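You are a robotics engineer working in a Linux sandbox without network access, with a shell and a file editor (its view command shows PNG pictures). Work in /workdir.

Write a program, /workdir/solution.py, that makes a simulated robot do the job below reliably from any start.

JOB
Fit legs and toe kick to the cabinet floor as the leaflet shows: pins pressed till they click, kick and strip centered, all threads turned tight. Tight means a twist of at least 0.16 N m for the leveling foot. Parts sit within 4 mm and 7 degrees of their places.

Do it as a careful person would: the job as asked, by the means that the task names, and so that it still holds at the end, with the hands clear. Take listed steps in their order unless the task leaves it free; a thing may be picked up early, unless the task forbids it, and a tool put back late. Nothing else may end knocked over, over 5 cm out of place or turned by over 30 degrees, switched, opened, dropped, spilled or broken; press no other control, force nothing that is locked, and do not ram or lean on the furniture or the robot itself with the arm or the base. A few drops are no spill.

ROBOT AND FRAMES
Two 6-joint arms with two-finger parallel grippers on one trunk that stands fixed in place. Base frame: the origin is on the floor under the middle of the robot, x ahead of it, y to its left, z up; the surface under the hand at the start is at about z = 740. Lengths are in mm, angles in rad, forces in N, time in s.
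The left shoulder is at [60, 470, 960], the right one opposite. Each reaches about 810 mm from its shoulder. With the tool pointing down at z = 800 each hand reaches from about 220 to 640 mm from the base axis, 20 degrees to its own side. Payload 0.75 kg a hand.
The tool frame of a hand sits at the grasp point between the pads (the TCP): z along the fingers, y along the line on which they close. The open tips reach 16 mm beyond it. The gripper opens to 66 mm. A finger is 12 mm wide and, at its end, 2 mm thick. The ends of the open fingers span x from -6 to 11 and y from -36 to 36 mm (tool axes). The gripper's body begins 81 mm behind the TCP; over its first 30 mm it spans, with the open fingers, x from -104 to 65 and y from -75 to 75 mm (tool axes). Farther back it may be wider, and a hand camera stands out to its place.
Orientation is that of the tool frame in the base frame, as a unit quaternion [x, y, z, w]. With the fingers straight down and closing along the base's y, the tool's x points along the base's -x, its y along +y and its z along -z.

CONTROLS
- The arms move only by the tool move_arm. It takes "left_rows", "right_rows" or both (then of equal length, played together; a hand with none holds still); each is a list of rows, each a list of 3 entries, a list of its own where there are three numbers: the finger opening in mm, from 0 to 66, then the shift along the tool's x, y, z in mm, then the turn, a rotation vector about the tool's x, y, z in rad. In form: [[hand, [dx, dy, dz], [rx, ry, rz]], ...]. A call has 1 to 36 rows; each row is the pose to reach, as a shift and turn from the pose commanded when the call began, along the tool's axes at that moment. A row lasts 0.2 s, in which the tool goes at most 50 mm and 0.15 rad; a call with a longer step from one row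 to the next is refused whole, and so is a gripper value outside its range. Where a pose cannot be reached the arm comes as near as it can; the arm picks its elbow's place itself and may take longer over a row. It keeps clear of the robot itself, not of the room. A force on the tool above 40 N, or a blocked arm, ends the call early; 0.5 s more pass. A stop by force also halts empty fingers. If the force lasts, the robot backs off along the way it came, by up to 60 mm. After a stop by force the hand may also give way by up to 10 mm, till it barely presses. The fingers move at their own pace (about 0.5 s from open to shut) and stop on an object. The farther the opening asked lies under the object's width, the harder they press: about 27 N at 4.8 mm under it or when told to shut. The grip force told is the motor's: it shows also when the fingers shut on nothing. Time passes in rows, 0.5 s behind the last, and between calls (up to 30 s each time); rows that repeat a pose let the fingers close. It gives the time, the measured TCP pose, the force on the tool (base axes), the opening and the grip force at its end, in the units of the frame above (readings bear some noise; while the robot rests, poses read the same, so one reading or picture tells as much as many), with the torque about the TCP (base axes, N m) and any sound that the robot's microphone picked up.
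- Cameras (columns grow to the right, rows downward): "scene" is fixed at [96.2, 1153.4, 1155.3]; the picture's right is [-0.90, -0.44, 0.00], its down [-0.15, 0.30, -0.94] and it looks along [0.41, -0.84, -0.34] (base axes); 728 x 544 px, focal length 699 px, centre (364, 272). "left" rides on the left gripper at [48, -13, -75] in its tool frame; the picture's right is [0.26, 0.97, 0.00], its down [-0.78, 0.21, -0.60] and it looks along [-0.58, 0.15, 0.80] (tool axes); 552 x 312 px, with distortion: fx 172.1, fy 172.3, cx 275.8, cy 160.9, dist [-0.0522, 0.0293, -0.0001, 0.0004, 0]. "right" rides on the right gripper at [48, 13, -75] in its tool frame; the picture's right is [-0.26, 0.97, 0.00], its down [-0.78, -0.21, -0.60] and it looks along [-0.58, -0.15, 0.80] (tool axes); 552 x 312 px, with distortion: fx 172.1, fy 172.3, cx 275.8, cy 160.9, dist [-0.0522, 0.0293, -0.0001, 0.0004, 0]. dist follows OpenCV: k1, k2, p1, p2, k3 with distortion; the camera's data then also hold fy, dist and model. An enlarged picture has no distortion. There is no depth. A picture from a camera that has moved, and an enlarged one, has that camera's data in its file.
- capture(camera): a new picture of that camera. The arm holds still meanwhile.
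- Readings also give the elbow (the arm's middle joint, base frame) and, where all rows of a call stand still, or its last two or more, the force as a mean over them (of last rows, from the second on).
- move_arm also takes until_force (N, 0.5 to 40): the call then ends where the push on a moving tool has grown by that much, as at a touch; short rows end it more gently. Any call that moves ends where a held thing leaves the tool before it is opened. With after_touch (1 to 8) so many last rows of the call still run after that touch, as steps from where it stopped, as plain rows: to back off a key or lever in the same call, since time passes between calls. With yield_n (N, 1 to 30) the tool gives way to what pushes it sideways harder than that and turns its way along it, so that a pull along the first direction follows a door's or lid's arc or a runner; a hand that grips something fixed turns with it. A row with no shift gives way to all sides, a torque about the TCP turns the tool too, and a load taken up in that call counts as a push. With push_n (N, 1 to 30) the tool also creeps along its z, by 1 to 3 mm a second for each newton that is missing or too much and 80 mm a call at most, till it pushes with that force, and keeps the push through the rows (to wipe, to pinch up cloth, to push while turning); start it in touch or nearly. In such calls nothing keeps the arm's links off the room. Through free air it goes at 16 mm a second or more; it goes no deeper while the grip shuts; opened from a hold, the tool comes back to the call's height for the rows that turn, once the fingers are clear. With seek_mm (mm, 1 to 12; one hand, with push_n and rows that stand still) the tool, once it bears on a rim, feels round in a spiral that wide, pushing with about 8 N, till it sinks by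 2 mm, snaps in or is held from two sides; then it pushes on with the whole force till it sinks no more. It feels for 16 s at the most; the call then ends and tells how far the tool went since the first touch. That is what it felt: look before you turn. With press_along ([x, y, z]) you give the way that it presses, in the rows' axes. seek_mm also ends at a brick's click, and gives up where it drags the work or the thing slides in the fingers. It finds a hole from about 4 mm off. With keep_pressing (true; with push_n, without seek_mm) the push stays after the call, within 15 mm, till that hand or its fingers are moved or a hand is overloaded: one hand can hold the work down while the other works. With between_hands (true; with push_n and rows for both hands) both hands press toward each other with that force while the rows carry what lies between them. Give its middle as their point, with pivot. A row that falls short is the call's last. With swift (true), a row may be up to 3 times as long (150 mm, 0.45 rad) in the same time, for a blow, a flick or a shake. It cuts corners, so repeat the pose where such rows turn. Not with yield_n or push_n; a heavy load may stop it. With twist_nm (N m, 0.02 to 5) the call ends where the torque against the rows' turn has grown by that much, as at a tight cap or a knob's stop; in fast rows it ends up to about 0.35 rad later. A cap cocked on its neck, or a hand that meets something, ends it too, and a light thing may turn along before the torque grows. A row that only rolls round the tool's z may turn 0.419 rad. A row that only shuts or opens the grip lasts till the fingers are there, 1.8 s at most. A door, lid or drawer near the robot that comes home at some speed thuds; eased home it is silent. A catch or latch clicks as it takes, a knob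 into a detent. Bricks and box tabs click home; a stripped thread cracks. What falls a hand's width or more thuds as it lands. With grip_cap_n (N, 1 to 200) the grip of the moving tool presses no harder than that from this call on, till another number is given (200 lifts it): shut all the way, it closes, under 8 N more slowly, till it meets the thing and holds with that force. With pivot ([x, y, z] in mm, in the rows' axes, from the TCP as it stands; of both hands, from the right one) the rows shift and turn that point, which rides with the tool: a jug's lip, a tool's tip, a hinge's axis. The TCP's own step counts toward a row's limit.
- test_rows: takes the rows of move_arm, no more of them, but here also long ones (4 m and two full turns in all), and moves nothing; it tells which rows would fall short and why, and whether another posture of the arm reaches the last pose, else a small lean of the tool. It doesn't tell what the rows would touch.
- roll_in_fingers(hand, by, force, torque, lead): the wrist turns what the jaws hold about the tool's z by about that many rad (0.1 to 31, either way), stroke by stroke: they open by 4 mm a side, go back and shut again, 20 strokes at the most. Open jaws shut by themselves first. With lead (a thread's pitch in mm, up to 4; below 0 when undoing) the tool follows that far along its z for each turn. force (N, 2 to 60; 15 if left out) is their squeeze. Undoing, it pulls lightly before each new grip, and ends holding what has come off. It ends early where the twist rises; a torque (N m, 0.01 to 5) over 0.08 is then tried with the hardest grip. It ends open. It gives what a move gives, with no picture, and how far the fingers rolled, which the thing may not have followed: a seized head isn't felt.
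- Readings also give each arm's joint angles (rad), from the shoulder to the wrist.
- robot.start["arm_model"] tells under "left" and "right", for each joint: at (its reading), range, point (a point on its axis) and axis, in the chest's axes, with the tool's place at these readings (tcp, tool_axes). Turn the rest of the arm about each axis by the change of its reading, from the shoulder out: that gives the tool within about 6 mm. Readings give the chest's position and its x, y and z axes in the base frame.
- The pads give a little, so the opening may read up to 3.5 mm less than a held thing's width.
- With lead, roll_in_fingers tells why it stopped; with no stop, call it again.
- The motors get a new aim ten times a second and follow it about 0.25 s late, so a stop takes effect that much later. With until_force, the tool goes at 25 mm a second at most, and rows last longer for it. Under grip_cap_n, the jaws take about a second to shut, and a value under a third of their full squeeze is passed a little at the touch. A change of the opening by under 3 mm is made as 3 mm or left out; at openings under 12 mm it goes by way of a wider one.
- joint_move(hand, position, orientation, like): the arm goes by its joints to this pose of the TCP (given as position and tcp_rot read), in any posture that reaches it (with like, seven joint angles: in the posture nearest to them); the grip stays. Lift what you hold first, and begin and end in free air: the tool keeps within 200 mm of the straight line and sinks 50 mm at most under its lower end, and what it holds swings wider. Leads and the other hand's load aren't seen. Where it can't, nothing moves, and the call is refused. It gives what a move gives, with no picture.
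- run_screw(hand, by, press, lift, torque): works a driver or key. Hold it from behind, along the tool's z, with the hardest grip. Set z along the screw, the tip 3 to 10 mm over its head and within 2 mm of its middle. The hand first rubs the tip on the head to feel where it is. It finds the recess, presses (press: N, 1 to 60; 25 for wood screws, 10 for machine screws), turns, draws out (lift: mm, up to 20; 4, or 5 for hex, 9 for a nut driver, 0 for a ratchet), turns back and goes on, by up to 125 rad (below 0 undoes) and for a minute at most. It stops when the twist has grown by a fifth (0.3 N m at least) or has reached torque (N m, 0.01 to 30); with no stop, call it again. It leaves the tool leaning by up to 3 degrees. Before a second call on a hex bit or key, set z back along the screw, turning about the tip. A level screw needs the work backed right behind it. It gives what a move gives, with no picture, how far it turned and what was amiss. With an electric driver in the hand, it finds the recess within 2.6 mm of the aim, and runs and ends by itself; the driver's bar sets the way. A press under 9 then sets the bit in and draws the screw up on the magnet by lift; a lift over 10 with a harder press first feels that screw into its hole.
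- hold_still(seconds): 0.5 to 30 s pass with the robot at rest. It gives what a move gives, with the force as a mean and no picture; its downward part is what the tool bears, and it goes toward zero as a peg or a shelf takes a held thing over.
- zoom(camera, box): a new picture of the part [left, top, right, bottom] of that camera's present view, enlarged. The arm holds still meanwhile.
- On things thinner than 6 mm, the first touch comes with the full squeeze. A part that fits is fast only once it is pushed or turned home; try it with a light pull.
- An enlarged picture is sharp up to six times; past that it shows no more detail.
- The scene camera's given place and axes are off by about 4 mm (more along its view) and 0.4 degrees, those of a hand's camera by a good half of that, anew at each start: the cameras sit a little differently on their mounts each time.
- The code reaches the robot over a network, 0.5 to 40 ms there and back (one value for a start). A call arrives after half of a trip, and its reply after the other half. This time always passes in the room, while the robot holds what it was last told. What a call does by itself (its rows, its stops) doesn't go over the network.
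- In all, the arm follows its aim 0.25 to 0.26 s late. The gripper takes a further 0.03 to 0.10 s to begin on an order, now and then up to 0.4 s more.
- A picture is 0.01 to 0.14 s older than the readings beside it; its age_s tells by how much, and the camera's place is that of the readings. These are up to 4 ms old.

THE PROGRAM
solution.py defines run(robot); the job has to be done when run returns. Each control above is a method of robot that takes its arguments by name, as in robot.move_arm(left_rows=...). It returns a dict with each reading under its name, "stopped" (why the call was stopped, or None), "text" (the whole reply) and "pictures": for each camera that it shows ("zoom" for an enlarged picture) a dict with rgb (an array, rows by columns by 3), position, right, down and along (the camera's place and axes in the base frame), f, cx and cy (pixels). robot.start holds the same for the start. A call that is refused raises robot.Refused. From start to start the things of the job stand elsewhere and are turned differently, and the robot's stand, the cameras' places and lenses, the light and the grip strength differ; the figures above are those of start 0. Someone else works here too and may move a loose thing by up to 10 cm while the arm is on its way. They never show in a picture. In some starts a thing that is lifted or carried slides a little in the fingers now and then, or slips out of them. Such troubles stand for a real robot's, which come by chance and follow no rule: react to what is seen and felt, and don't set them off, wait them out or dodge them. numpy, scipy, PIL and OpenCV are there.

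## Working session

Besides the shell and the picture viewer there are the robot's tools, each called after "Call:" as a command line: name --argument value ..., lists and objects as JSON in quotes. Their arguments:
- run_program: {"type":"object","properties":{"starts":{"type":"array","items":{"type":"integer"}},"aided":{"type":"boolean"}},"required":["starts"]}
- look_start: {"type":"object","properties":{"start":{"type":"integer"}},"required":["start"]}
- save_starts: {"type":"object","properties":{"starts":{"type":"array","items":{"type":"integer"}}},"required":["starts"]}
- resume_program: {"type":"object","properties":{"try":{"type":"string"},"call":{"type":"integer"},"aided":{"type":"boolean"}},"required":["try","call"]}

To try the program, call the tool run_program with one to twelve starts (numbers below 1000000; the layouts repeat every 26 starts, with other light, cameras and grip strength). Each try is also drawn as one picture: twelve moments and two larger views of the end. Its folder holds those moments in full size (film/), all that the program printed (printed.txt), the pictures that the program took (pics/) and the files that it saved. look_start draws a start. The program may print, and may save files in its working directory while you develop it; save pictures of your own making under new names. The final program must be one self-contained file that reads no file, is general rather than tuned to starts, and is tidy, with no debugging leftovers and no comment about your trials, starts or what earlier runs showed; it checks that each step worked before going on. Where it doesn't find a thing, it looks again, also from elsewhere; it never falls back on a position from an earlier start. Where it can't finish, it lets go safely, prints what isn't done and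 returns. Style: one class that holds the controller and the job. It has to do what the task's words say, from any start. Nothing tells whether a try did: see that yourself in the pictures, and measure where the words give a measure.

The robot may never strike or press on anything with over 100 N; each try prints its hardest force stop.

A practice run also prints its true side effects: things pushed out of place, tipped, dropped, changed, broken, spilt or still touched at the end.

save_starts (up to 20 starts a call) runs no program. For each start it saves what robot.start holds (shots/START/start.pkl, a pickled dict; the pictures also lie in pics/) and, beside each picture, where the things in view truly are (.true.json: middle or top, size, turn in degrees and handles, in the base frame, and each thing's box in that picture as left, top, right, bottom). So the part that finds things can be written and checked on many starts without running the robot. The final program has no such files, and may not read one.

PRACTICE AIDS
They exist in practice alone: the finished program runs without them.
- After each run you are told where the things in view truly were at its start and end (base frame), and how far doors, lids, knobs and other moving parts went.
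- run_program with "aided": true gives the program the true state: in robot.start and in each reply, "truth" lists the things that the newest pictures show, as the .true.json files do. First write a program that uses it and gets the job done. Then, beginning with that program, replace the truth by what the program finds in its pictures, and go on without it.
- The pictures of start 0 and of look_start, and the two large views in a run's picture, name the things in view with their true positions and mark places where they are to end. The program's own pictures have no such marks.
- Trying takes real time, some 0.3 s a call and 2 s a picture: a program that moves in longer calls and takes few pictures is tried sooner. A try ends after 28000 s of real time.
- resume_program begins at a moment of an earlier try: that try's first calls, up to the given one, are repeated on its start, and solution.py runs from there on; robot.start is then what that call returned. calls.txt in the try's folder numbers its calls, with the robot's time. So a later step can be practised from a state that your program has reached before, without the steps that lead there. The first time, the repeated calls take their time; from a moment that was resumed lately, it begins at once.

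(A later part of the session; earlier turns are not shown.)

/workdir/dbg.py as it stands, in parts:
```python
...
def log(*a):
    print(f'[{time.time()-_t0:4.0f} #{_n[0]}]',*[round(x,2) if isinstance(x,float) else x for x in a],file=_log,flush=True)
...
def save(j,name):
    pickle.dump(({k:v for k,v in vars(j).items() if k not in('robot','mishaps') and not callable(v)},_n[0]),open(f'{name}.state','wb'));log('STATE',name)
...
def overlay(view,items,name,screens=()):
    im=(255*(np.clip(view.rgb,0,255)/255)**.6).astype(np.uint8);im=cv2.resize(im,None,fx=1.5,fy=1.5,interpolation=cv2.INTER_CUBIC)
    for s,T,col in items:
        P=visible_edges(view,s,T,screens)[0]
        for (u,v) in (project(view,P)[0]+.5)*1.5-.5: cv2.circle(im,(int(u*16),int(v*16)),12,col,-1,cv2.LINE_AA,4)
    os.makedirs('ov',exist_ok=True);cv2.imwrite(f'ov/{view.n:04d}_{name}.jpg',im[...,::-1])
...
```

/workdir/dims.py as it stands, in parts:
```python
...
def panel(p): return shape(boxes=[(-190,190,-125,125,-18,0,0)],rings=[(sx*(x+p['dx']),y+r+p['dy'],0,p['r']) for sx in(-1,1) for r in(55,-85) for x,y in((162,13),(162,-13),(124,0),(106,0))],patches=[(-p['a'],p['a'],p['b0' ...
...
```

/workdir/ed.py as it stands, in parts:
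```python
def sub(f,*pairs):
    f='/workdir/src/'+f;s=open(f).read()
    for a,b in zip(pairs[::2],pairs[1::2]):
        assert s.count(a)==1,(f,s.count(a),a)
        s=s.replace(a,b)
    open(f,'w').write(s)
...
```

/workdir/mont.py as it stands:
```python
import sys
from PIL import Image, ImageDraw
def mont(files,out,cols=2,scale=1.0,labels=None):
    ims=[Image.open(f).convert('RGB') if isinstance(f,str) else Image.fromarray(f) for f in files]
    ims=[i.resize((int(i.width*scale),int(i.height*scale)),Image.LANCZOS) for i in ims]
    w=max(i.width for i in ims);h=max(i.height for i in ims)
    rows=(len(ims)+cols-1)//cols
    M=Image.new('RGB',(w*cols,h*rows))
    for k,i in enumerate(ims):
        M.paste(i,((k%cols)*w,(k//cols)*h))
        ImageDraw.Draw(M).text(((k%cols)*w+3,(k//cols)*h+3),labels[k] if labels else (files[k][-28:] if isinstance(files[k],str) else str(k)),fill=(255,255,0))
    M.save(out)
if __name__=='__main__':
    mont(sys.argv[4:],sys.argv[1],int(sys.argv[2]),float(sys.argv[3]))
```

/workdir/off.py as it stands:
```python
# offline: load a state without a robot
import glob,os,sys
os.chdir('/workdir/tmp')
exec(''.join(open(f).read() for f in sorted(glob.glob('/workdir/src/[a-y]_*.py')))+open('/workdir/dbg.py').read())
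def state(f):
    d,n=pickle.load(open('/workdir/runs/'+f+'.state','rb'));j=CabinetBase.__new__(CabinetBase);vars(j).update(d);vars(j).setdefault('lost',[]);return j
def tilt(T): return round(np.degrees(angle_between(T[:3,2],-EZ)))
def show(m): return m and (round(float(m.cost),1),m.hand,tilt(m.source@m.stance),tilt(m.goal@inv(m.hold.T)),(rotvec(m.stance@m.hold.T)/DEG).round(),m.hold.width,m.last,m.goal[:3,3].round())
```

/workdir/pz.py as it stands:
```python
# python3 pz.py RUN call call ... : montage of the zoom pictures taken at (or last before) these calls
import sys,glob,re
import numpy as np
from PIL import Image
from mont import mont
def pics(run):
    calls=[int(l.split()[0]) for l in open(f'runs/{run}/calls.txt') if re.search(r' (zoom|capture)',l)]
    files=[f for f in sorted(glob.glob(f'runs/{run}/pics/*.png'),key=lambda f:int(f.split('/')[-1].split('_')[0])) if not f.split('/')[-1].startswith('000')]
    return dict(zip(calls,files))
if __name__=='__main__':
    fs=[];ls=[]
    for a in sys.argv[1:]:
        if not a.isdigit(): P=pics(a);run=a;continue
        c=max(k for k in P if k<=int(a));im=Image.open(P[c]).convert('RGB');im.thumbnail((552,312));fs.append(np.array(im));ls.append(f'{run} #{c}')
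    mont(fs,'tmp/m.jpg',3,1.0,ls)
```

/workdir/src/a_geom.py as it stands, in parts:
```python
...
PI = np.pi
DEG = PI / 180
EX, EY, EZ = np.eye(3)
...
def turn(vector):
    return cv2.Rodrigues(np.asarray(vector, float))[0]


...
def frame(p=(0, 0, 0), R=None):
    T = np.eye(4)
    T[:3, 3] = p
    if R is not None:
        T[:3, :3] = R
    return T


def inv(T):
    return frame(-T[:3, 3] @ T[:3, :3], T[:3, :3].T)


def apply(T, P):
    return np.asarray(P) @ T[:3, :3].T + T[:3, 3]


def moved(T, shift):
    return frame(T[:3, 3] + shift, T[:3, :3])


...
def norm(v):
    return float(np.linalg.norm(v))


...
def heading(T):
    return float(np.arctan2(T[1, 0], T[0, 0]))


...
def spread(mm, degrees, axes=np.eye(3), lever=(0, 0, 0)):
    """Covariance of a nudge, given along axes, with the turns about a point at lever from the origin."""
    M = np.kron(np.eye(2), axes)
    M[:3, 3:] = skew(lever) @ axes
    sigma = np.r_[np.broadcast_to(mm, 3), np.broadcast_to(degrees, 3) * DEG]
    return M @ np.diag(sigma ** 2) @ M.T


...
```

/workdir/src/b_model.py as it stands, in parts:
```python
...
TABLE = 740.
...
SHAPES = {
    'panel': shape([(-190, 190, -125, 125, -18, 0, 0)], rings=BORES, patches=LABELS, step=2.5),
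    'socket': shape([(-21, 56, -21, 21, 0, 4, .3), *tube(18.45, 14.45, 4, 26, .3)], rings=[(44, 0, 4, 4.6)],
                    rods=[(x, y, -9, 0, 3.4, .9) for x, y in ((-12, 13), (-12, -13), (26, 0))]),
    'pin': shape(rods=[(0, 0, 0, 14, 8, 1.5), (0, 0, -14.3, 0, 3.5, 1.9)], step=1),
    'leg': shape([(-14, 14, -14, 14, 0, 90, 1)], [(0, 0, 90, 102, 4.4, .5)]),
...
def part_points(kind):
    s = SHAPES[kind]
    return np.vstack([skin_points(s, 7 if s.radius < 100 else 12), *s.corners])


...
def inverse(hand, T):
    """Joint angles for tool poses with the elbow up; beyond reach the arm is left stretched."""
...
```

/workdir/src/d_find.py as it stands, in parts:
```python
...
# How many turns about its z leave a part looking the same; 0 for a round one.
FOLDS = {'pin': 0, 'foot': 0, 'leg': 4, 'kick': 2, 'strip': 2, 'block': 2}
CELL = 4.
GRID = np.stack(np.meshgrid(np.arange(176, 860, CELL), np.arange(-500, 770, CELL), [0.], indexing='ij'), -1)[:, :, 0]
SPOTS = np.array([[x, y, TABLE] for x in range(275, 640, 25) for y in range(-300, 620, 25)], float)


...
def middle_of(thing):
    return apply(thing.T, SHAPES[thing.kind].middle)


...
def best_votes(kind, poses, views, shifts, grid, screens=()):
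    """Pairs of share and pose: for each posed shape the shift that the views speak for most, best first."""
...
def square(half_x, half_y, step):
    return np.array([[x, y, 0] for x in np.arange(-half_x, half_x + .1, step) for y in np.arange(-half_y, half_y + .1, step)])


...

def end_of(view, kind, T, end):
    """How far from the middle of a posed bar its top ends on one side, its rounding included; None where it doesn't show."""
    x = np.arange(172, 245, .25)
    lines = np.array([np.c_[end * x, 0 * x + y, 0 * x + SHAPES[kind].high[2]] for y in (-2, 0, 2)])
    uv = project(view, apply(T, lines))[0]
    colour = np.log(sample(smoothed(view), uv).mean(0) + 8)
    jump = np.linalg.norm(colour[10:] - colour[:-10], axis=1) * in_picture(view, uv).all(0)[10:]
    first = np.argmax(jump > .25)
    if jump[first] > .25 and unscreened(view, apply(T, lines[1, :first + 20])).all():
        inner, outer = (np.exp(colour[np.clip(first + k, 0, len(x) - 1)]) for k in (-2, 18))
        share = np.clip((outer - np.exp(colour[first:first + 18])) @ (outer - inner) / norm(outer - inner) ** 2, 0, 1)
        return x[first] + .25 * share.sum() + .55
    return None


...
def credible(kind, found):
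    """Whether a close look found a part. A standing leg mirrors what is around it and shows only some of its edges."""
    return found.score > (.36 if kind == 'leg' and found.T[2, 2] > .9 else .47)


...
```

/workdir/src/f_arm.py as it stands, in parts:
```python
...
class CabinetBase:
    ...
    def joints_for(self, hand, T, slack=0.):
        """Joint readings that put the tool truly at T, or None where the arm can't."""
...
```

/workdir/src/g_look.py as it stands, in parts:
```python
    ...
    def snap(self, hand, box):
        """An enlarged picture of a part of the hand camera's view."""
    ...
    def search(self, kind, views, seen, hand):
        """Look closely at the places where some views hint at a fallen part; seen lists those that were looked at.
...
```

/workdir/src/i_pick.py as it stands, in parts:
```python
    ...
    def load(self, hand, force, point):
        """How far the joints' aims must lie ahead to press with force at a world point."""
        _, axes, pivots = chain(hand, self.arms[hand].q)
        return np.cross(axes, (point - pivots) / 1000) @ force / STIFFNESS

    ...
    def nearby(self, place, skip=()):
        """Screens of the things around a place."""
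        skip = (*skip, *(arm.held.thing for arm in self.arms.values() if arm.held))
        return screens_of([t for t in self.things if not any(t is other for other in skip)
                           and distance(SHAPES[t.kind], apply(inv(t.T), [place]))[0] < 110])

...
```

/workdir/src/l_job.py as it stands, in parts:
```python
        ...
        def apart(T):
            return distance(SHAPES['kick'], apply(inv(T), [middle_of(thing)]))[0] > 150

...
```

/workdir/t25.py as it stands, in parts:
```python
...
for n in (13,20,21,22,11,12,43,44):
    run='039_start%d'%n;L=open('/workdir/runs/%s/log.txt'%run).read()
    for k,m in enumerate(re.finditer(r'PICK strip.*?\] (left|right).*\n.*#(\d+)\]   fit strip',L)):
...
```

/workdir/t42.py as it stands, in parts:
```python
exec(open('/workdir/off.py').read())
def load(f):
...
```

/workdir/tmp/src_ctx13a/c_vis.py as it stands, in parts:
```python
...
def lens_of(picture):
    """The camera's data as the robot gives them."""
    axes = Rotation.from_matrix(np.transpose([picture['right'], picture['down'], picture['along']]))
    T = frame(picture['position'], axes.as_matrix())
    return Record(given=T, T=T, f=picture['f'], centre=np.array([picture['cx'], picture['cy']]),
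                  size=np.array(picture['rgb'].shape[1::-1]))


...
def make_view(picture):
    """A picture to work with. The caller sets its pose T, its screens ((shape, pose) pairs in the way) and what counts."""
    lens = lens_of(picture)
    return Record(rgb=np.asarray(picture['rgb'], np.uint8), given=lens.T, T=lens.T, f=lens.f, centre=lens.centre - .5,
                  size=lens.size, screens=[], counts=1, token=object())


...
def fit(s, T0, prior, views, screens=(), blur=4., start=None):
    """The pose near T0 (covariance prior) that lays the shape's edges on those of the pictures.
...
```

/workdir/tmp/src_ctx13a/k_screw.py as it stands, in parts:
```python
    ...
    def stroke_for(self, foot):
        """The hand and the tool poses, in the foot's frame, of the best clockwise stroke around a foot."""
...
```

```bash
cd /workdir; ls -d runs/04[35]_start*; ls -d runs/*_start23; grep -n -A48 "STEP foot 1" runs/043_start23/log.txt 2>/dev/null | cut -c1-200 | head -90
```

```text
runs/043_start23
runs/043_start24
runs/043_start25
runs/043_start26
runs/043_start29
runs/043_start30
runs/043_start33
runs/043_start35
runs/043_start36
runs/043_start41
runs/045_start27
runs/045_start28
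runs/045_start31
runs/045_start32
runs/045_start40
runs/045_start42
runs/045_start45
runs/045_start46
runs/045_start47
runs/045_start51
runs/043_start23
runs/044_start23
303:[3989 #639] STEP foot 1
304-[3989 #639] PICK foot [ 570. -272.  752.] right cost 0.69 last True tilt 15 15 swing [-0.  0.  0.] w 46.0 to [472. -17. 852.]
305-[4003 #643]   fit foot 0.88 72 [ 0.4 -0.6 -0.4  0.2  0.1  0. ] sd [ 2  2  2  5  4 50]
306-[4011 #646] settle [-0.4  0.2  0.8] trim [ 3. -2.  0. -7.  1.  8.]
307-[4019 #649]   fit foot 0.65 69 [-0.5 -0.1 -1.3 -0.2 -0.2  0. ] sd [1 1 2 4 3 8]
308-[4033 #652]   fit foot 0.62 68 [ 0.  -0.   0.1 -0.1  0.1  0. ] sd [2 2 3 5 5 8]
309-[4040 #654] settle [ 0.2 -0.1 -1.3] trim [ 1.  1. -1. -4. -1.  3.]
310-[4042 #655]   fit leg 0.62 123 [ 1.1  0.7 -3.9  0.  -0.1  0.1] sd [ 5 26  8  2  2  2]
311-[4042 #655]   fit foot 0.82 52 [-0.  -0.9  3.6  0.2 -0.1 -0. ] sd [2 6 2 3 3 4]
312-[4062 #657]   peck True [0. 0.] [-0.2  0.1 -6.3]
313-[4074 #658]   sink 5.0 0.73 [ 0.3  0.4  5.7 -0.4  0.1 -0.1] [-5.2 -5.9  2.2]
314-[4099 #661] stroke right 15 30
315-[4108 #664]   fit foot 0.77 81 [ 1.7 -0.9 -0.7  0.  -0.  -0. ] sd [ 1  2  2  4  4 50]
316-[4123 #668] settle [-1.  -0.2 -1. ] trim [ 1. -5. 10. -4. -8.  4.]
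317-[4126 #669]   trace 6 [ 1.1  0.4  0.3  0.2 -0.4 -0.6] twist 0.01 F [-14.   -9.9   0.5]
318-[4169 #671]   trace 15 [ 0.2 -0.5 -1.  -0.3 -0.2  0.5] twist -0.08 F [ -8.4 -14.8  -0.3]
319-[4186 #673]   trace 15 [-0.2 -0.7 -0.3  0.1 -0.4 -0.7] twist 0.03 F [-12.8  -9.4  -0.2]
320-[4227 #675]   trace 15 [ 1.5 -1.3 -0.8 -0.3 -0.2  0.9] twist -0.15 F [ -8.7 -14.8  -0.1]
321-[4242 #677]   trace 15 [ 0.3 -0.1  0.3  0.1 -0.1 -0.3] twist 0.01 F [-12.8  -9.7  -0.8]
322-[4283 #679]   trace 15 [-0.1  0.  -0.1 -0.2 -0.2  0.8] twist -0.09 F [ -8.6 -12.6  -1. ]
323-[4295 #681]   trace 15 [ 1.4  0.1  0.7 -0.1 -0.5 -0.5] twist 0.01 F [-13.5  -9.4   0.3]
324-[4334 #683]   trace 15 [ 1.6 -2.  -0.5 -0.6 -0.2  1.2] twist -0.14 F [ -9.3 -12.8  -0.1]
325-[4349 #685]   trace 15 [ 0.2  0.1 -0.1 -0.  -0.1 -0.2] twist -0.02 F [-12.1  -9.2  -1.4]
326-[4385 #687]   trace 15 [ 0.7 -1.1 -0.9 -0.2 -0.1  0.9] twist -0.14 F [-6.  -7.1  0.1]
327-[4400 #689]   trace 15 [ 0.8 -1.1 -0.3 -0.  -0.4 -0.5] twist 0.02 F [-12.8 -10.   -0.5]
328-[4445 #691]   trace 15 [ 1.1 -1.1 -0.8 -0.2 -0.1  0.9] twist -0.08 F [ -9.2 -13.5   0.7]
329-[4461 #693]   trace 15 [ 0.1 -0.3 -0.1  0.1  0.  -0.3] twist -0.03 F [-11.9  -8.3  -0.2]
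330-[4496 #695]   trace 15 [ 0.7 -1.1 -0.5 -0.3 -0.2  0.8] twist -0.08 F [ -9.5 -13.8   0.7]
331-[4510 #697]   trace 15 [ 0.1 -0.8 -0.6  0.1 -0.3 -0.8] twist -0.0 F [-12.8  -9.   -0.1]
332-[4551 #699] TEXT move_arm stopped in row 9 (right hand): the torque grew by the amount asked; the commanded pose is now the measured one
333-[4551 #699]   trace 15 [ 2.9 -0.4 -1.3 -1.3 -0.   2.2] twist -0.16 F [ 7.5 11.2  2.9]
334-[4565 #701]   trace 10 [-1.7 -1.1 -2.2  0.   0.1 -0.7] twist -0.04 F [-8.4 -5.8  0.5]
335-[4575 #706]   fit foot 0.76 78 [-0.8 -0.2 -0.  -0.1 -0.1 -0. ] sd [ 1  2  2  4  4 50]
336-[4578 #707] settle [ 0.8 -0.5  0.7] trim [ 0. -1. -1. -6.  2.  4.]
337-[4600 #709]   wring 0.17 42.2 16.0
338-[4619 #710]   wring 0.46 42.2 19.7
339-[4626 #712] DONE foot 1 clock 984.8
340-[4626 #712] STATE foot1
341-[4626 #712] STEP foot 2
342-[4627 #712] PICK foot [ 390. -224.  752.] right cost 3.57 last False tilt 15 15 swing [-0.  0.  0.] w 46.0 to [325. 100. 758.]
343-[4636 #715]   fit foot 0.85 71 [ 1.2 -0.6 -1.2  0.  -0.1  0. ] sd [ 2  2  2  4  5 50]
344-[4638 #716] settle [ 0.4 -1.1  1.1] trim [-0. -0.  1.  3. -4. -5.]
345-[4647 #719]   fit foot 0.71 70 [-0.7 -0.4 -1.4  0.4  0.2 -0.1] sd [1 1 2 4 3 8]
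346-[4683 #725] PICK foot [326. 102. 770.] left cost 0.0 last True tilt 0 0 swing [0. 0. 0.] w 46.0 to [306. 269. 852.]
347-[4703 #729]   fit foot 0.93 56 [-0.4  0.2 -1.1 -0.1  0.   0. ] sd [ 2  3  3  6  6 50]
348-[4710 #731] settle [ 0.1 -0.1  1.2] trim [-5. -3. -3. -0.  1.  1.]
349-[4727 #734]   fit foot 0.87 52 [ 0.5  0.3 -1.5 -0.1 -0.1  0. ] sd [3 2 3 5 7 8]
350-[4741 #737]   fit foot 0.78 52 [-0.1  0.   0.1 -0.   0.   0. ] sd [ 5  2  4  6 10  8]
351-[4748 #739] settle [-0.4  0.6 -0.1] trim [-7. -5.  1. -3. -2. -3.]
```

View /workdir/runs/047_start49/film/08_1036s.png

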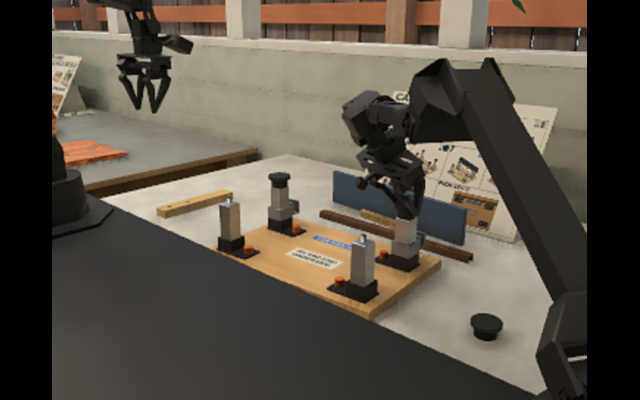

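```bash
cd /workdir; python3 -c "
from PIL import Image
a=Image.open('runs/047_start49/film/08_1036s.png').convert('RGB');print(a.size)
s=a.size[0]/640
b=a.crop([int(x*s) for x in (250,130,470,290)]).resize((880,640),Image.BICUBIC)
c=Image.open('runs/047_start49/film/07_840s.png').convert('RGB').crop([int(x*s) for x in (250,130,470,290)]).resize((880,640),Image.BICUBIC)
m=Image.new('RGB',(1760,640));m.paste(c,(0,0));m.paste(b,(880,0));m.save('tmp/m.jpg',quality=90)
"
```

```text
(640, 400)
```

View /workdir/tmp/m.jpg

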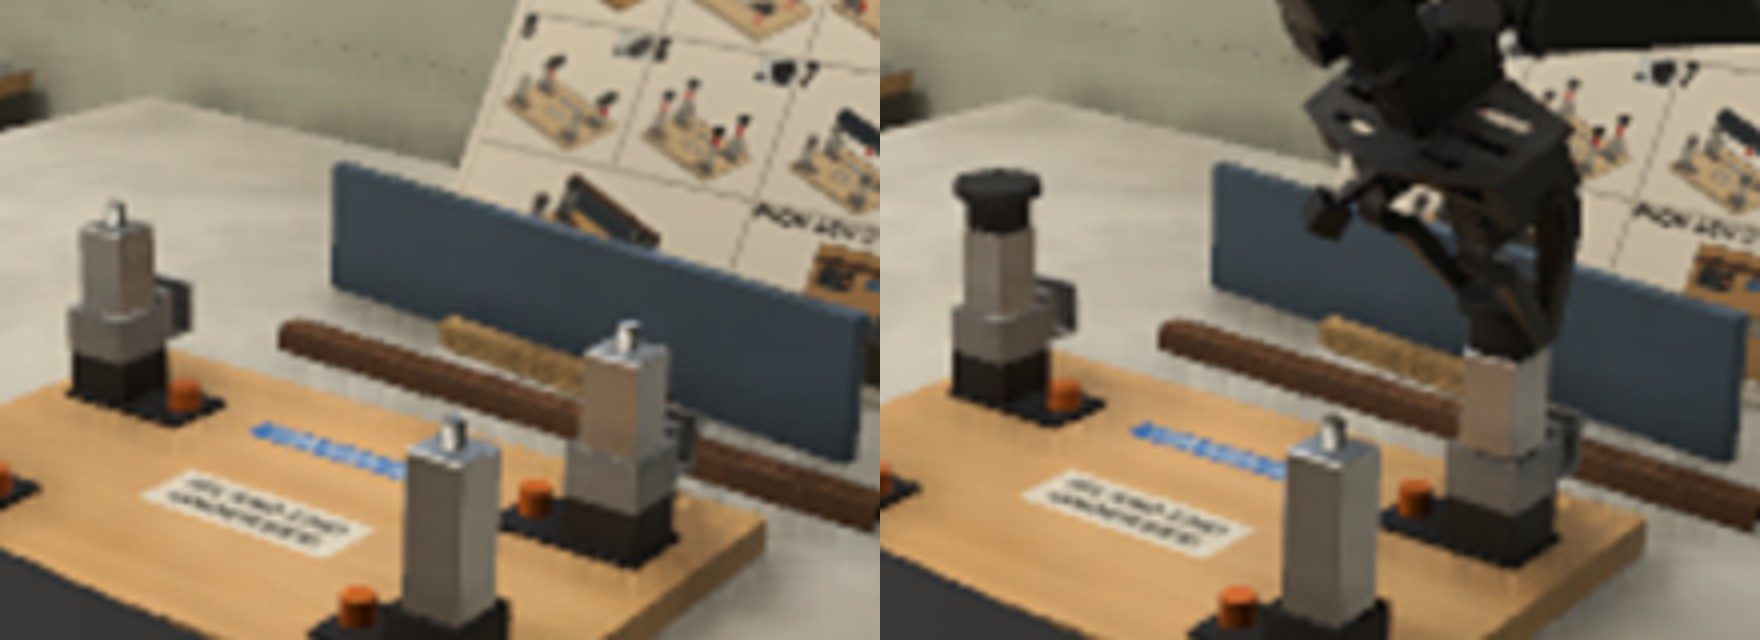

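```bash
cd /workdir; python3 pz.py 047_start49 624 636 675 678 680 682; python3 - <<'E'
import json,numpy as np
from pz import pics
P=pics('047_start49')
for c in (624,636,675,678):
    d=json.load(open(P[c].replace('.png','.json')));print(c,P[c],{k:(np.round(v,2).tolist() if not isinstance(v,str) else v) for k,v in d.items()})
E
```

```text
624 runs/047_start49/pics/674_zoom.png {'position': [-300.1, -524.5, 1182.0], 'right': [0.68, -0.74, 0.0], 'down': [-0.24, -0.22, -0.95], 'along': [0.7, 0.64, -0.32], 'f': 3316.0, 'cx': -170.2, 'cy': 87.0, 'age_s': 0.01}
636 runs/047_start49/pics/687_zoom.png {'position': [430.8, -92.5, 954.7], 'right': [-0.82, 0.55, 0.16], 'down': [0.36, 0.27, 0.89], 'along': [0.45, 0.79, -0.42], 'f': 416.0, 'cx': 298.0, 'cy': 348.7, 'age_s': 0.03}
675 runs/047_start49/pics/727_zoom.png {'position': [433.3, -97.4, 952.8], 'right': [-0.83, 0.54, 0.15], 'down': [0.35, 0.28, 0.9], 'along': [0.44, 0.79, -0.42], 'f': 424.9, 'cx': 297.0, 'cy': 358.0, 'age_s': 0.03}
678 runs/047_start49/pics/730_zoom.png {'position': [412.1, -53.4, 977.5], 'right': [-0.34, 0.94, 0.07], 'down': [0.63, 0.17, 0.76], 'along': [0.7, 0.31, -0.65], 'f': 464.6, 'cx': 288.0, 'cy': 342.7, 'age_s': 0.03}
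```

View /workdir/tmp/m.jpg

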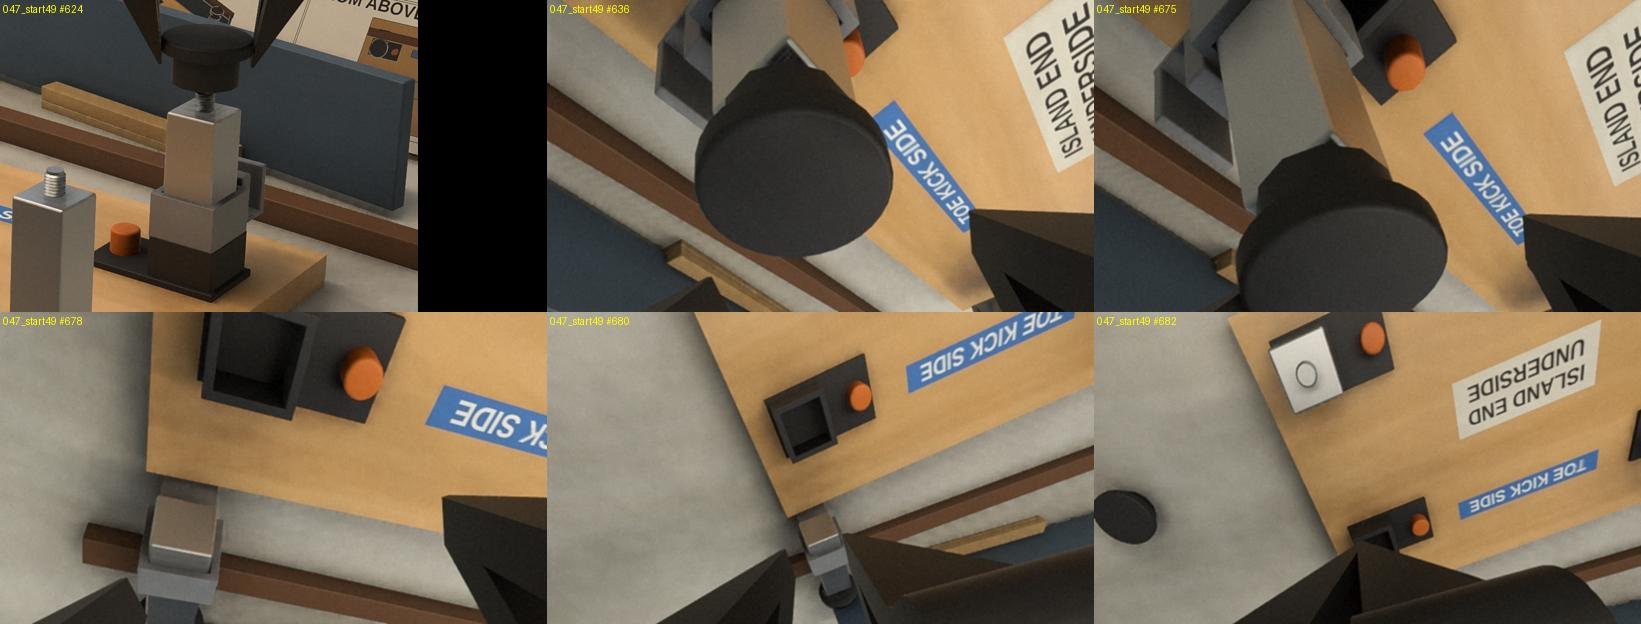

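```bash
cd /workdir; cat > t43.py <<'E'
import json
from pz import pics
P={c:'/workdir/'+f for c,f in pics('047_start49').items()}
exec(open('/workdir/off.py').read())
def load(c):
    d=json.load(open(P[c].replace('.png','.json')));d['rgb']=cv2.imread(P[c])[...,::-1];return make_view(d)
a,b=load(636),load(675)
def best(kind,v,c,zs,tilts,yaws_):
    out=[]
    for tx in tilts:
      for ty in tilts:
        for yaw in yaws_:
          T=frame(c,turn(np.array([tx,ty,0])*DEG)@turn(EZ*yaw*DEG))
          for z in zs:
            for sh,TT in best_votes(kind,[moved(T,EZ*z)],[v],square(45,45,3),3): out.append((sh,TT))
    out.sort(key=lambda p:-p[0])
    fs=[fit(SHAPES[kind],T,spread(8,10),[v],(),8) for _,T in out[:25]]
    return sorted(fs,key=lambda f:-f.score*f.seen**.5)[:3]
for v,n in((a,'a'),(b,'b')):
    for f in best('foot',v,[475,-23,857],(-10,0,10,20),(-12,0,12),(0,)): print(n,'foot',round(f.score,2),int(f.seen),f.T[:3,3],f.T[:3,2]*57.3)
    overlay(v,[(SHAPES['foot'],f.T,(0,255,0))],n)
E
python3 t43.py; sed -n 666,706p runs/043_start23/calls.txt | tr '\n' ';'
```

```text
a foot 0.74 79 [469.8 -30.9 857.9] [ 1.6 -0.3 57.3]
a foot 0.74 79 [469.8 -30.9 857.8] [ 1.6 -0.2 57.3]
a foot 0.73 80 [470.  -30.4 857.3] [ 1.7 -0.2 57.3]
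b foot 0.7 66 [478.7 -34.2 875.3] [-5.5  3.6 56.9]
b foot 0.7 67 [478.6 -34.2 875.3] [-5.3  3.7 56.9]
b foot 0.7 67 [478.6 -34.2 875.2] [-5.4  3.7 56.9]
666 1017.3 s move_arm;667 1019.0 s move_arm;668 1020.5 s move_arm;669 1021.9 s move_arm;670 1023.4 s move_arm;671 1026.4 s move_arm;672 1028.2 s move_arm;673 1030.3 s move_arm;674 1032.0 s move_arm;675 1034.5 s move_arm;676 1035.8 s move_arm;677 1038.0 s move_arm;678 1039.5 s move_arm;679 1042.2 s move_arm;680 1043.6 s move_arm;681 1045.9 s move_arm;682 1047.6 s move_arm;683 1050.4 s move_arm;684 1051.7 s move_arm;685 1054.0 s move_arm;686 1055.6 s move_arm;687 1058.4 s move_arm;688 1059.8 s move_arm;689 1061.9 s move_arm;690 1063.6 s move_arm;691 1066.4 s move_arm;692 1067.7 s move_arm;693 1069.8 s move_arm;694 1071.4 s move_arm;695 1073.7 s move_arm;696 1075.0 s move_arm;697 1077.2 s move_arm;698 1078.7 s move_arm;699 1081.9 s move_arm;700 1083.2 s move_arm;701 1085.5 s move_arm;702 1086.8 s move_arm;703 1087.5 s joint_move;704 1088.5 s move_arm;705 1089.8 s move_arm;706 1089.8 s zoom;
```

```bash
cd /workdir; python3 - <<'E'
import glob
for f in sorted(glob.glob('runs/047_start*/calls.txt')):
    L=[l.split() for l in open(f)]
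    L=[(int(l[0]),float(l[1]),l[3]) for l in L if l[0].isdigit()]
    run=[]
    print(f)
    for a,b in zip(L,L[1:]):
        if b[2]=='move_arm': run.append((b[0],round(b[1]-a[1],1)))
        else:
            if len(run)>=22: print('  ',run[0][0],' '.join(str(d) for _,d in run),b[2])
            run=[]
E
```

```text
runs/047_start34/calls.txt
   500 1.2 1.5 1.5 2.1 1.8 1.9 1.9 1.7 0.9 2.0 2.0 0.9 1.5 1.9 1.9 1.8 0.9 1.9 1.9 1.0 1.5 1.9 2.1 1.9 0.9 1.9 1.9 1.0 1.7 1.9 1.3 0.9 1.4 joint_move
   590 1.8 2.3 1.5 2.1 2.1 2.1 0.9 2.1 2.0 1.0 1.5 1.9 1.9 2.0 1.0 2.1 1.9 1.2 1.8 2.0 1.9 1.9 1.0 2.1 1.9 1.0 1.7 1.9 1.6 0.9 1.2 1.7 joint_move
   674 1.4 2.1 1.7 1.9 1.9 1.7 1.0 1.9 1.9 0.9 1.6 1.9 1.9 1.7 0.9 2.0 1.9 1.0 1.5 1.9 2.0 1.7 0.9 2.0 2.0 0.9 1.5 2.0 1.4 0.9 1.1 joint_move
   741 1.4 1.7 2.1 1.5 2.0 1.9 1.7 0.9 2.2 1.9 0.9 1.5 1.9 2.0 1.7 0.9 1.9 2.0 0.9 1.5 1.9 1.9 1.8 0.9 2.0 1.9 1.0 1.5 1.9 1.3 0.7 1.3 joint_move
runs/047_start37/calls.txt
   534 1.2 2.1 1.6 2.0 1.9 1.8 0.9 2.1 2.0 0.9 1.6 1.9 2.0 1.7 1.0 1.9 2.0 0.9 1.6 2.0 2.1 1.8 0.7 2.0 1.9 1.0 1.5 2.0 1.3 1.0 1.3 joint_move
   625 1.4 1.8 1.7 1.8 1.5 1.8 1.7 1.7 1.0 2.1 1.8 1.5 1.6 0.9 2.2 1.7 2.1 1.5 1.0 2.1 1.6 1.6 1.6 1.0 2.1 1.6 1.5 1.6 0.9 2.2 1.5 1.6 1.5 1.0 2.3 1.6 1.5 1.6 1.0 2.1 1.6 1.6 0.9 1.4 joint_move
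   755 1.3 2.3 1.5 2.0 2.0 1.7 1.0 2.0 1.9 0.9 1.6 1.9 2.0 1.8 0.9 2.0 2.0 1.0 1.5 2.0 1.9 1.8 0.9 2.0 2.1 0.9 1.6 1.9 1.0 1.4 1.1 0.9 1.2 zoom
   825 1.5 1.5 1.6 1.6 2.2 1.5 2.0 1.9 2.0 0.9 2.1 2.0 1.0 1.6 1.9 2.0 1.8 1.0 2.0 2.0 1.0 1.5 2.2 1.9 1.9 0.9 2.0 2.0 0.9 1.6 1.9 1.0 1.4 1.3 1.0 1.3 zoom
runs/047_start38/calls.txt
   570 1.4 2.1 1.6 1.9 2.0 1.7 1.0 1.9 2.0 0.9 1.6 1.9 2.0 1.7 1.0 1.9 2.1 0.9 1.6 1.9 2.0 1.8 1.0 2.0 1.9 0.9 1.6 1.9 1.0 1.3 1.2 0.9 1.2 zoom
   640 1.4 1.6 2.1 1.6 1.9 2.0 1.7 1.4 1.9 2.1 0.9 1.6 1.9 2.0 1.7 1.0 1.9 2.0 0.9 1.6 1.9 2.0 1.7 1.4 1.9 2.0 1.0 1.6 1.9 1.4 1.3 1.4 0.9 1.4 zoom
   729 1.4 2.2 1.5 1.9 2.0 1.8 0.9 2.1 2.0 1.0 1.5 2.0 1.9 1.8 0.9 2.0 1.9 1.0 1.5 2.1 2.1 1.8 0.7 2.0 2.1 1.0 1.5 2.2 1.4 1.0 0.9 1.2 joint_move
   802 1.4 2.2 1.5 2.0 1.9 1.8 1.3 2.0 2.0 0.9 1.5 2.0 1.9 1.8 0.9 2.0 1.9 1.1 1.5 2.0 1.9 1.8 0.9 2.0 1.9 1.0 1.5 2.0 1.2 1.0 0.9 1.4 joint_move
runs/047_start39/calls.txt
   433 1.6 1.2 1.9 2.1 0.9 1.3 2.0 0.9 1.1 1.5 1.9 1.0 1.5 1.7 0.9 1.5 7.3 1.2 1.5 1.2 1.8 1.3 4.1 3.8 1.3 zoom
   530 1.3 1.1 1.5 1.8 0.9 0.9 1.1 1.5 1.6 0.9 0.9 1.1 1.5 1.5 1.0 1.2 1.3 1.5 0.9 1.3 7.3 1.1 1.3 0.9 0.9 1.6 1.8 1.3 zoom
   663 1.5 1.3 1.6 1.7 0.9 1.3 1.6 0.9 1.3 1.5 0.9 1.4 1.5 0.9 1.3 2.1 1.1 1.1 0.9 0.9 1.3 2.0 1.1 zoom
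runs/047_start48/calls.txt
   528 1.1 1.6 2.1 1.6 2.1 1.9 1.9 1.0 1.9 2.0 1.0 1.3 1.9 2.1 1.8 0.9 2.0 1.9 0.9 1.4 1.9 2.0 1.8 0.9 2.0 1.9 0.9 1.3 2.0 0.9 1.3 1.3 1.0 1.1 zoom
   600 1.4 1.4 1.9 2.1 0.9 2.2 1.5 2.2 0.9 2.0 1.5 2.1 1.0 1.9 1.5 2.1 1.0 1.9 1.5 2.6 0.9 1.9 1.8 2.6 0.9 1.9 1.4 2.1 0.9 1.9 1.4 2.1 0.7 1.9 1.4 1.6 0.9 1.0 1.3 joint_move
   692 1.2 1.5 1.6 2.2 1.3 1.9 2.0 1.7 0.9 2.0 1.9 0.9 1.4 1.9 1.9 1.8 0.9 2.0 2.0 0.9 1.3 2.0 1.9 1.8 1.0 1.9 2.0 0.9 1.3 1.9 1.3 0.9 1.1 1.4 joint_move
   765 1.3 1.8 1.7 1.7 2.1 1.6 1.9 1.9 1.9 0.9 1.9 2.0 0.9 1.3 1.9 2.1 1.7 0.7 2.1 2.0 0.9 1.3 1.9 2.0 1.7 0.9 2.0 1.9 0.9 1.4 1.9 0.9 1.3 1.4 0.9 1.3 zoom
runs/047_start49/calls.txt
   566 1.2 1.6 2.1 1.6 1.9 2.0 1.8 1.0 2.1 1.9 1.0 1.5 1.9 2.0 1.8 1.3 2.0 2.0 1.0 1.6 1.9 2.0 1.7 1.4 2.0 1.9 1.1 1.8 1.9 1.3 1.0 1.4 joint_move
   637 1.4 1.3 1.4 2.7 1.8 2.2 1.5 2.4 1.8 2.1 1.6 2.7 1.8 2.2 1.5 2.8 1.8 2.1 1.6 2.8 1.8 2.3 1.5 3.0 1.8 2.1 1.6 2.7 1.6 2.2 1.6 2.7 1.8 1.8 1.3 joint_move
runs/047_start50/calls.txt
   501 1.3 2.1 2.0 1.9 1.9 1.7 1.0 1.9 1.9 0.9 1.6 1.9 1.9 1.7 0.9 2.1 1.9 0.9 1.5 2.0 1.9 1.7 0.9 2.0 1.9 0.9 1.5 1.9 1.3 0.9 1.1 1.4 joint_move
   581 2.1 1.9 2.1 2.0 2.1 1.5 1.9 2.0 1.9 0.9 2.1 2.1 2.0 1.9 2.0 1.9 0.9 2.3 2.1 1.5 2.0 2.0 2.0 0.9 2.2 2.1 1.5 2.0 2.1 0.9 1.7 2.0 joint_move
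   663 1.4 2.1 1.7 1.9 1.9 1.9 0.9 1.9 1.9 0.9 1.8 1.9 1.9 1.7 1.0 1.9 1.9 1.0 1.5 2.0 1.9 1.7 0.9 2.2 1.9 0.9 1.5 1.9 1.0 1.3 1.1 0.9 1.1 zoom
   734 1.1 2.2 1.5 1.9 2.0 1.7 0.9 1.9 1.9 1.0 1.7 1.9 1.9 1.8 0.9 2.0 1.9 0.9 1.6 1.9 1.9 1.7 0.9 2.0 1.9 0.9 1.5 2.0 0.9 1.3 1.4 0.9 1.3 zoom
runs/047_start66/calls.txt
   573 1.4 2.2 1.5 1.9 2.0 1.7 0.9 2.0 1.9 1.0 1.5 1.9 2.0 1.7 0.9 2.0 1.9 1.0 1.7 1.9 2.0 1.7 0.9 2.0 1.9 1.0 1.7 2.0 1.3 1.0 1.3 joint_move
   659 1.6 2.1 1.4 2.0 2.0 1.7 0.9 2.0 1.9 1.0 1.7 1.9 2.0 1.8 0.9 2.0 2.0 0.9 1.8 1.9 2.1 1.8 0.9 2.0 1.9 0.9 1.6 1.9 1.3 0.9 1.4 joint_move
   744 1.4 2.1 1.7 2.0 1.9 1.8 1.2 1.9 2.0 1.0 1.9 2.0 1.9 1.7 1.0 1.9 2.0 0.9 1.5 2.0 1.9 1.7 1.0 1.9 2.0 0.9 1.9 1.9 1.0 1.4 1.2 0.9 1.1 zoom
   815 1.2 2.1 1.5 2.0 1.9 1.8 0.9 2.0 2.1 0.9 1.7 1.9 2.0 1.7 1.0 1.9 1.9 1.0 1.7 1.9 2.0 1.7 0.9 2.0 1.9 0.9 1.6 1.9 1.4 0.9 1.4 joint_move
runs/047_start69/calls.txt
   572 1.4 1.5 2.1 1.5 1.9 1.9 1.7 0.9 2.0 1.9 0.9 1.5 1.9 1.9 1.7 0.9 2.0 1.9 0.9 1.5 1.9 2.0 1.7 0.9 2.0 1.9 0.9 1.5 1.9 1.3 0.9 1.1 1.3 joint_move
   642 1.3 2.2 1.5 1.9 1.9 1.7 0.9 2.0 1.9 1.0 1.7 1.9 1.9 1.7 0.9 1.9 1.9 1.0 1.5 1.9 1.9 1.7 0.9 1.9 1.9 1.1 1.5 2.0 0.8 1.4 1.4 0.9 1.3 zoom
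   747 1.4 1.5 1.5 1.5 2.1 1.5 1.9 2.0 1.7 0.9 1.9 1.9 0.9 1.5 2.0 1.9 1.7 0.9 1.9 1.9 0.9 1.5 2.0 1.9 1.7 0.9 1.9 1.9 0.9 1.5 1.9 1.3 0.9 1.3 joint_move
   819 1.3 1.5 2.1 1.5 2.0 1.9 1.7 0.9 1.9 1.9 0.9 1.5 1.9 1.9 1.8 0.9 1.9 1.9 0.9 1.5 1.9 1.9 1.7 0.9 2.0 1.9 0.9 1.5 1.9 0.9 1.3 1.3 1.0 1.3 zoom
runs/047_start70/calls.txt
   146 1.5 1.3 1.9 1.0 1.3 1.8 0.9 1.4 1.7 1.0 1.3 1.6 0.9 1.4 1.1 1.6 1.2 1.4 0.9 0.9 1.2 1.0 1.2 zoom
   236 1.4 1.4 1.8 2.0 1.0 1.3 1.5 1.0 1.3 1.8 0.9 1.4 1.5 1.0 1.3 1.2 1.6 1.2 1.4 0.9 1.0 1.1 1.0 1.2 zoom
   326 2.3 1.3 1.8 1.9 1.0 1.3 1.8 0.9 1.4 1.7 1.0 1.3 1.6 0.9 1.4 1.1 1.1 1.1 1.4 0.9 1.6 1.1 1.1 1.4 zoom
   418 2.3 1.4 2.0 0.9 1.4 1.7 1.0 1.3 1.8 0.9 1.4 1.7 1.0 1.3 1.2 1.6 1.3 1.3 0.9 1.0 1.2 1.0 1.3 zoom
   507 2.8 1.4 1.8 1.9 1.0 1.3 1.8 0.9 1.4 1.8 0.9 1.3 1.8 1.0 1.3 1.2 1.6 1.1 1.4 0.9 1.8 1.2 1.0 1.4 zoom
   599 2.3 1.4 1.9 1.0 1.3 1.6 0.9 1.4 1.7 1.0 1.3 1.6 0.9 1.4 1.1 1.6 1.2 1.4 0.9 1.0 1.1 1.0 1.4 zoom
```

```bash
cd /workdir; cat > t44.py <<'E'
exec(open('/workdir/off.py').read())
np.set_printoptions(precision=2)
j=state('043_start23/survey')
print(j.panel.T[:3,3],heading(j.panel.T)/DEG,j.arms['right'].error[:6]/DEG)
def go(p,err=None):
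    if err is not None: j.arms['right'].error=np.r_[np.array(err)*DEG,np.zeros(12)]
    foot=Record(kind='foot',T=frame(p))
    hand,stroke=j.stroke_for(foot)
    stroke=frame(-EZ)@stroke@frame(5*EZ)
    print(hand,len(stroke),tilt(stroke[0]))
    for T in frame(p)@stroke:
        print('  ',j.joints_for(hand,T,.1),T[:3,2])
go([472,-17,857])
go([475,-23,857],[0]*6)
import json,glob
os.chdir('/workdir')
from pz import pics
d=json.load(open(pics('047_start49')[636].replace('.png','.json')));d['rgb']=np.zeros((312,552,3))
T=lens_of(d).T@inv(j.arms['right'].given_mount);print(T[:3,3],T[:3,2],inverse('right',T))
E
python3 t44.py
```

```text
[403.73 126.96 758.  ] -84.80707311992067 [ 0.92  0.27  0.49 -1.21 -1.44  0.22]
right 15 30
   [ 0.65  1.05  0.54  0.54  1.5  -1.46] [-0.25  0.43 -0.87]
   [ 0.66  0.93  0.77  0.54  1.31 -1.36] [-0.17  0.47 -0.87]
   [ 0.67  0.85  0.93  0.52  1.16 -1.23] [-0.09  0.49 -0.87]
   [ 0.69  0.78  1.05  0.49  1.02 -1.07] [-0.    0.5  -0.87]
   [ 0.72  0.74  1.14  0.44  0.9  -0.88] [ 0.09  0.49 -0.87]
   [ 0.74  0.7   1.21  0.35  0.8  -0.65] [ 0.17  0.47 -0.87]
   [ 0.78  0.68  1.25  0.22  0.73 -0.38] [ 0.25  0.43 -0.87]
   [ 0.81  0.67  1.27  0.06  0.7  -0.08] [ 0.32  0.38 -0.87]
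   [ 0.84  0.67  1.26 -0.11  0.71  0.23] [ 0.38  0.32 -0.87]
   [ 0.88  0.69  1.23 -0.25  0.77  0.52] [ 0.43  0.25 -0.87]
   [ 0.91  0.72  1.18 -0.36  0.85  0.77] [ 0.47  0.17 -0.87]
   [ 0.93  0.76  1.1  -0.43  0.96  0.98] [ 0.49  0.09 -0.87]
   [ 0.95  0.82  0.99 -0.47  1.09  1.15] [ 0.5   0.   -0.87]
   [ 0.97  0.89  0.85 -0.49  1.24  1.29] [ 0.49 -0.09 -0.87]
   [ 0.98  0.99  0.66 -0.5   1.41  1.41] [ 0.47 -0.17 -0.87]
right 14 20
   [ 0.72  0.98  0.64  0.33  1.41 -1.24] [-0.12  0.32 -0.94]
   [ 0.73  0.91  0.78  0.31  1.29 -1.08] [-0.06  0.34 -0.94]
   [ 0.74  0.85  0.88  0.28  1.19 -0.91] [-0.    0.34 -0.94]
   [ 0.75  0.81  0.95  0.23  1.11 -0.72] [ 0.06  0.34 -0.94]
   [ 0.77  0.78  1.    0.17  1.04 -0.51] [ 0.12  0.32 -0.94]
   [ 0.79  0.77  1.04  0.1   1.   -0.29] [ 0.17  0.3  -0.94]
   [ 0.82  0.76  1.05  0.02  0.98 -0.07] [ 0.22  0.26 -0.94]
   [ 0.84  0.76  1.05 -0.06  0.99  0.16] [ 0.26  0.22 -0.94]
   [ 0.86  0.77  1.03 -0.13  1.02  0.39] [ 0.3   0.17 -0.94]
   [ 0.88  0.8   0.98 -0.2   1.07  0.6 ] [ 0.32  0.12 -0.94]
   [ 0.9   0.83  0.92 -0.25  1.14  0.8 ] [ 0.34  0.06 -0.94]
   [ 0.91  0.87  0.84 -0.29  1.23  0.98] [ 0.34  0.   -0.94]
   [ 0.92  0.93  0.72 -0.32  1.33  1.15] [ 0.34 -0.06 -0.94]
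   [ 0.93  1.02  0.56 -0.34  1.47  1.3 ] [ 0.32 -0.12 -0.94]
[468.8  -23.6  911.44] [ 0.15  0.47 -0.87] [ 0.75  0.65  1.19  0.32  0.87 -0.61]
```

```bash
cd /workdir; cat ed.py; cat > tmp/edit1.py <<'E'
from ed import sub
sub('src/d_find.py','''FOLDS = {'pin': 0, 'foot': 0, 'leg': 4, 'kick': 2, 'strip': 2, 'block': 2}
''','''FOLDS = {'pin': 0, 'foot': 0, 'leg': 4, 'kick': 2, 'strip': 2, 'block': 2}
# The turns that leave the body of a part where it is, so that only its tab, hook or stud tells the poses apart.
QUARTERS = [frame(R=turn(EZ * k * PI / 2)) for k in (1, 2, 3)]
LOOKALIKES = {'socket': QUARTERS, 'clip': QUARTERS, 'leg': [frame(90 * EZ, turn(EX * PI))]}
''')
sub('src/d_find.py','''def end_of(view''','''def way_round(kind, found, view, screens):
    """The fit of a part or, if it explains clearly more edges, that of one of its look-alike poses."""
    s, fits = SHAPES[kind], [(found.seen * (found.score - .4) + 4, found)]
    for T in (found.T @ change for change in LOOKALIKES.get(kind, ())):
        if apply(T, part_points(kind))[:, 2].min() > TABLE - 5:
            other = fit(s, T, spread(1.5, 2, lever=T[:3, :3] @ s.middle), [view], screens, view.f / 100)
            fits.append((other.seen * (other.score - .4), other))
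    return max(fits, key=lambda pair: pair[0])[1]


def end_of(view''')
E
PYTHONPATH=. python3 tmp/edit1.py
cat > t45.py <<'E'
import json,re,sys,glob
from pz import pics
runs=sorted(glob.glob('runs/04[35]_start*'))[int(sys.argv[1])::2]
PICS={r.split('/')[1]:{c:'/workdir/'+f for c,f in pics(r.split('/')[1]).items()} for r in runs}
exec(open('/workdir/off.py').read())
class Rob:
    def zoom(s,**k):
        d=json.load(open(s.f.replace('.png','.json')));d['rgb']=cv2.imread(s.f)[...,::-1];return {'pictures':{'zoom':d}}
for run,P in PICS.items():
    L=open('/workdir/runs/%s/log.txt'%run).read().split('\n');last=None
    for i,l in enumerate(L):
        m=re.search(r'STATE (\w+)',l)
        if m and not m.group(1).startswith('sweep'): last=m.group(1);seen=False
        m=re.search(r'PICK (socket|leg|clip) \[(.*?)\] (\w+) .* w ([\d.]+)',l)
        if m and not seen:
            seen=True;kind,p,hand,w=m.group(1),np.array(m.group(2).split(),float),m.group(3),float(m.group(4))
            n=next(int(re.search(r'#(\d+)',x).group(1)) for x in L[i:] if ' fit '+kind in x)
            j=state(run+'/'+last);j.robot=Rob();j.robot.f=P[n];j.arms[hand].width=min(66,w+26)
            t=min((t for t in j.things if t.kind==kind),key=lambda t:norm(middle_of(t)-p))
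            if norm(middle_of(t)-p)>3: continue
            v=j.snap(hand,[0,0,1,1]);s=SHAPES[kind];scr=j.nearby(t.T[:3,3],[t])
            f=fit(s,t.T,spread([5,5,1.5],[.7,.7,5],lever=t.T[:3,:3]@s.middle),[v],scr,v.f/35)
            if not credible(kind,f): continue
            out=[]
            for ch in LOOKALIKES[kind]:
                T=f.T@ch
                if apply(T,part_points(kind))[:,2].min()>TABLE-5:
                    o=fit(s,T,spread(1.5,2,lever=T[:3,:3]@s.middle),[v],scr,v.f/100);out.append((o.score,o.seen))
            if out: print(run,n,kind,'%.2f %3d'%(f.score,f.seen),' '.join('%.2f %3d'%o for o in out),'margin %.1f'%(f.seen*(f.score-.4)-max(b*(a-.4) for a,b in out)),flush=True)
E
(python3 t45.py 0 > tmp/la0.txt 2>&1 &  python3 t45.py 1 > tmp/la1.txt 2>&1; wait); cat tmp/la0.txt tmp/la1.txt | sort -k13 -n | awk '{print}' | head -40; cat tmp/la?.txt | wc -l
```

```text
def sub(f,*pairs):
    f='/workdir/src/'+f;s=open(f).read()
    for a,b in zip(pairs[::2],pairs[1::2]):
        assert s.count(a)==1,(f,s.count(a),a)
        s=s.replace(a,b)
    open(f,'w').write(s)
def between(f,a,b):
    s=open('/workdir/src/'+f).read();i=s.index(a);return s[i:s.index(b,i)] if b else s[i:]
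def swap(f,a,b,new):
    sub(f,between(f,a,b),new)
              ^^^^^^^^^^
              ^^^^^^^^^^
    for ch in LOOKALIKES[kind]:
    for ch in LOOKALIKES[kind]:
  File "/workdir/t45.py", line 25, in <module>
  File "/workdir/t45.py", line 25, in <module>
NameError: name 'LOOKALIKES' is not defined
NameError: name 'LOOKALIKES' is not defined
Traceback (most recent call last):
Traceback (most recent call last):
10
Traceback (most recent call last):
  File "/workdir/tmp/edit1.py", line 2, in <module>
    sub('src/d_find.py','''FOLDS = {'pin': 0, 'foot': 0, 'leg': 4, 'kick': 2, 'strip': 2, 'block': 2}
    ~~~^^^^^^^^^^^^^^^^^^^^^^^^^^^^^^^^^^^^^^^^^^^^^^^^^^^^^^^^^^^^^^^^^^^^^^^^^^^^^^^^^^^^^^^^^^^^^^
    ''','''FOLDS = {'pin': 0, 'foot': 0, 'leg': 4, 'kick': 2, 'strip': 2, 'block': 2}
    ^^^^^^^^^^^^^^^^^^^^^^^^^^^^^^^^^^^^^^^^^^^^^^^^^^^^^^^^^^^^^^^^^^^^^^^^^^^^^^^^^
    ...<2 lines>...
    LOOKALIKES = {'socket': QUARTERS, 'clip': QUARTERS, 'leg': [frame(90 * EZ, turn(EX * PI))]}
    ^^^^^^^^^^^^^^^^^^^^^^^^^^^^^^^^^^^^^^^^^^^^^^^^^^^^^^^^^^^^^^^^^^^^^^^^^^^^^^^^^^^^^^^^^^^
    ''')
    ^^^^
  File "/workdir/ed.py", line 2, in sub
    f='/workdir/src/'+f;s=open(f).read()
                          ~~~~^^^
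FileNotFoundError: [Errno 2] No such file or directory: '/workdir/src/src/d_find.py'
```

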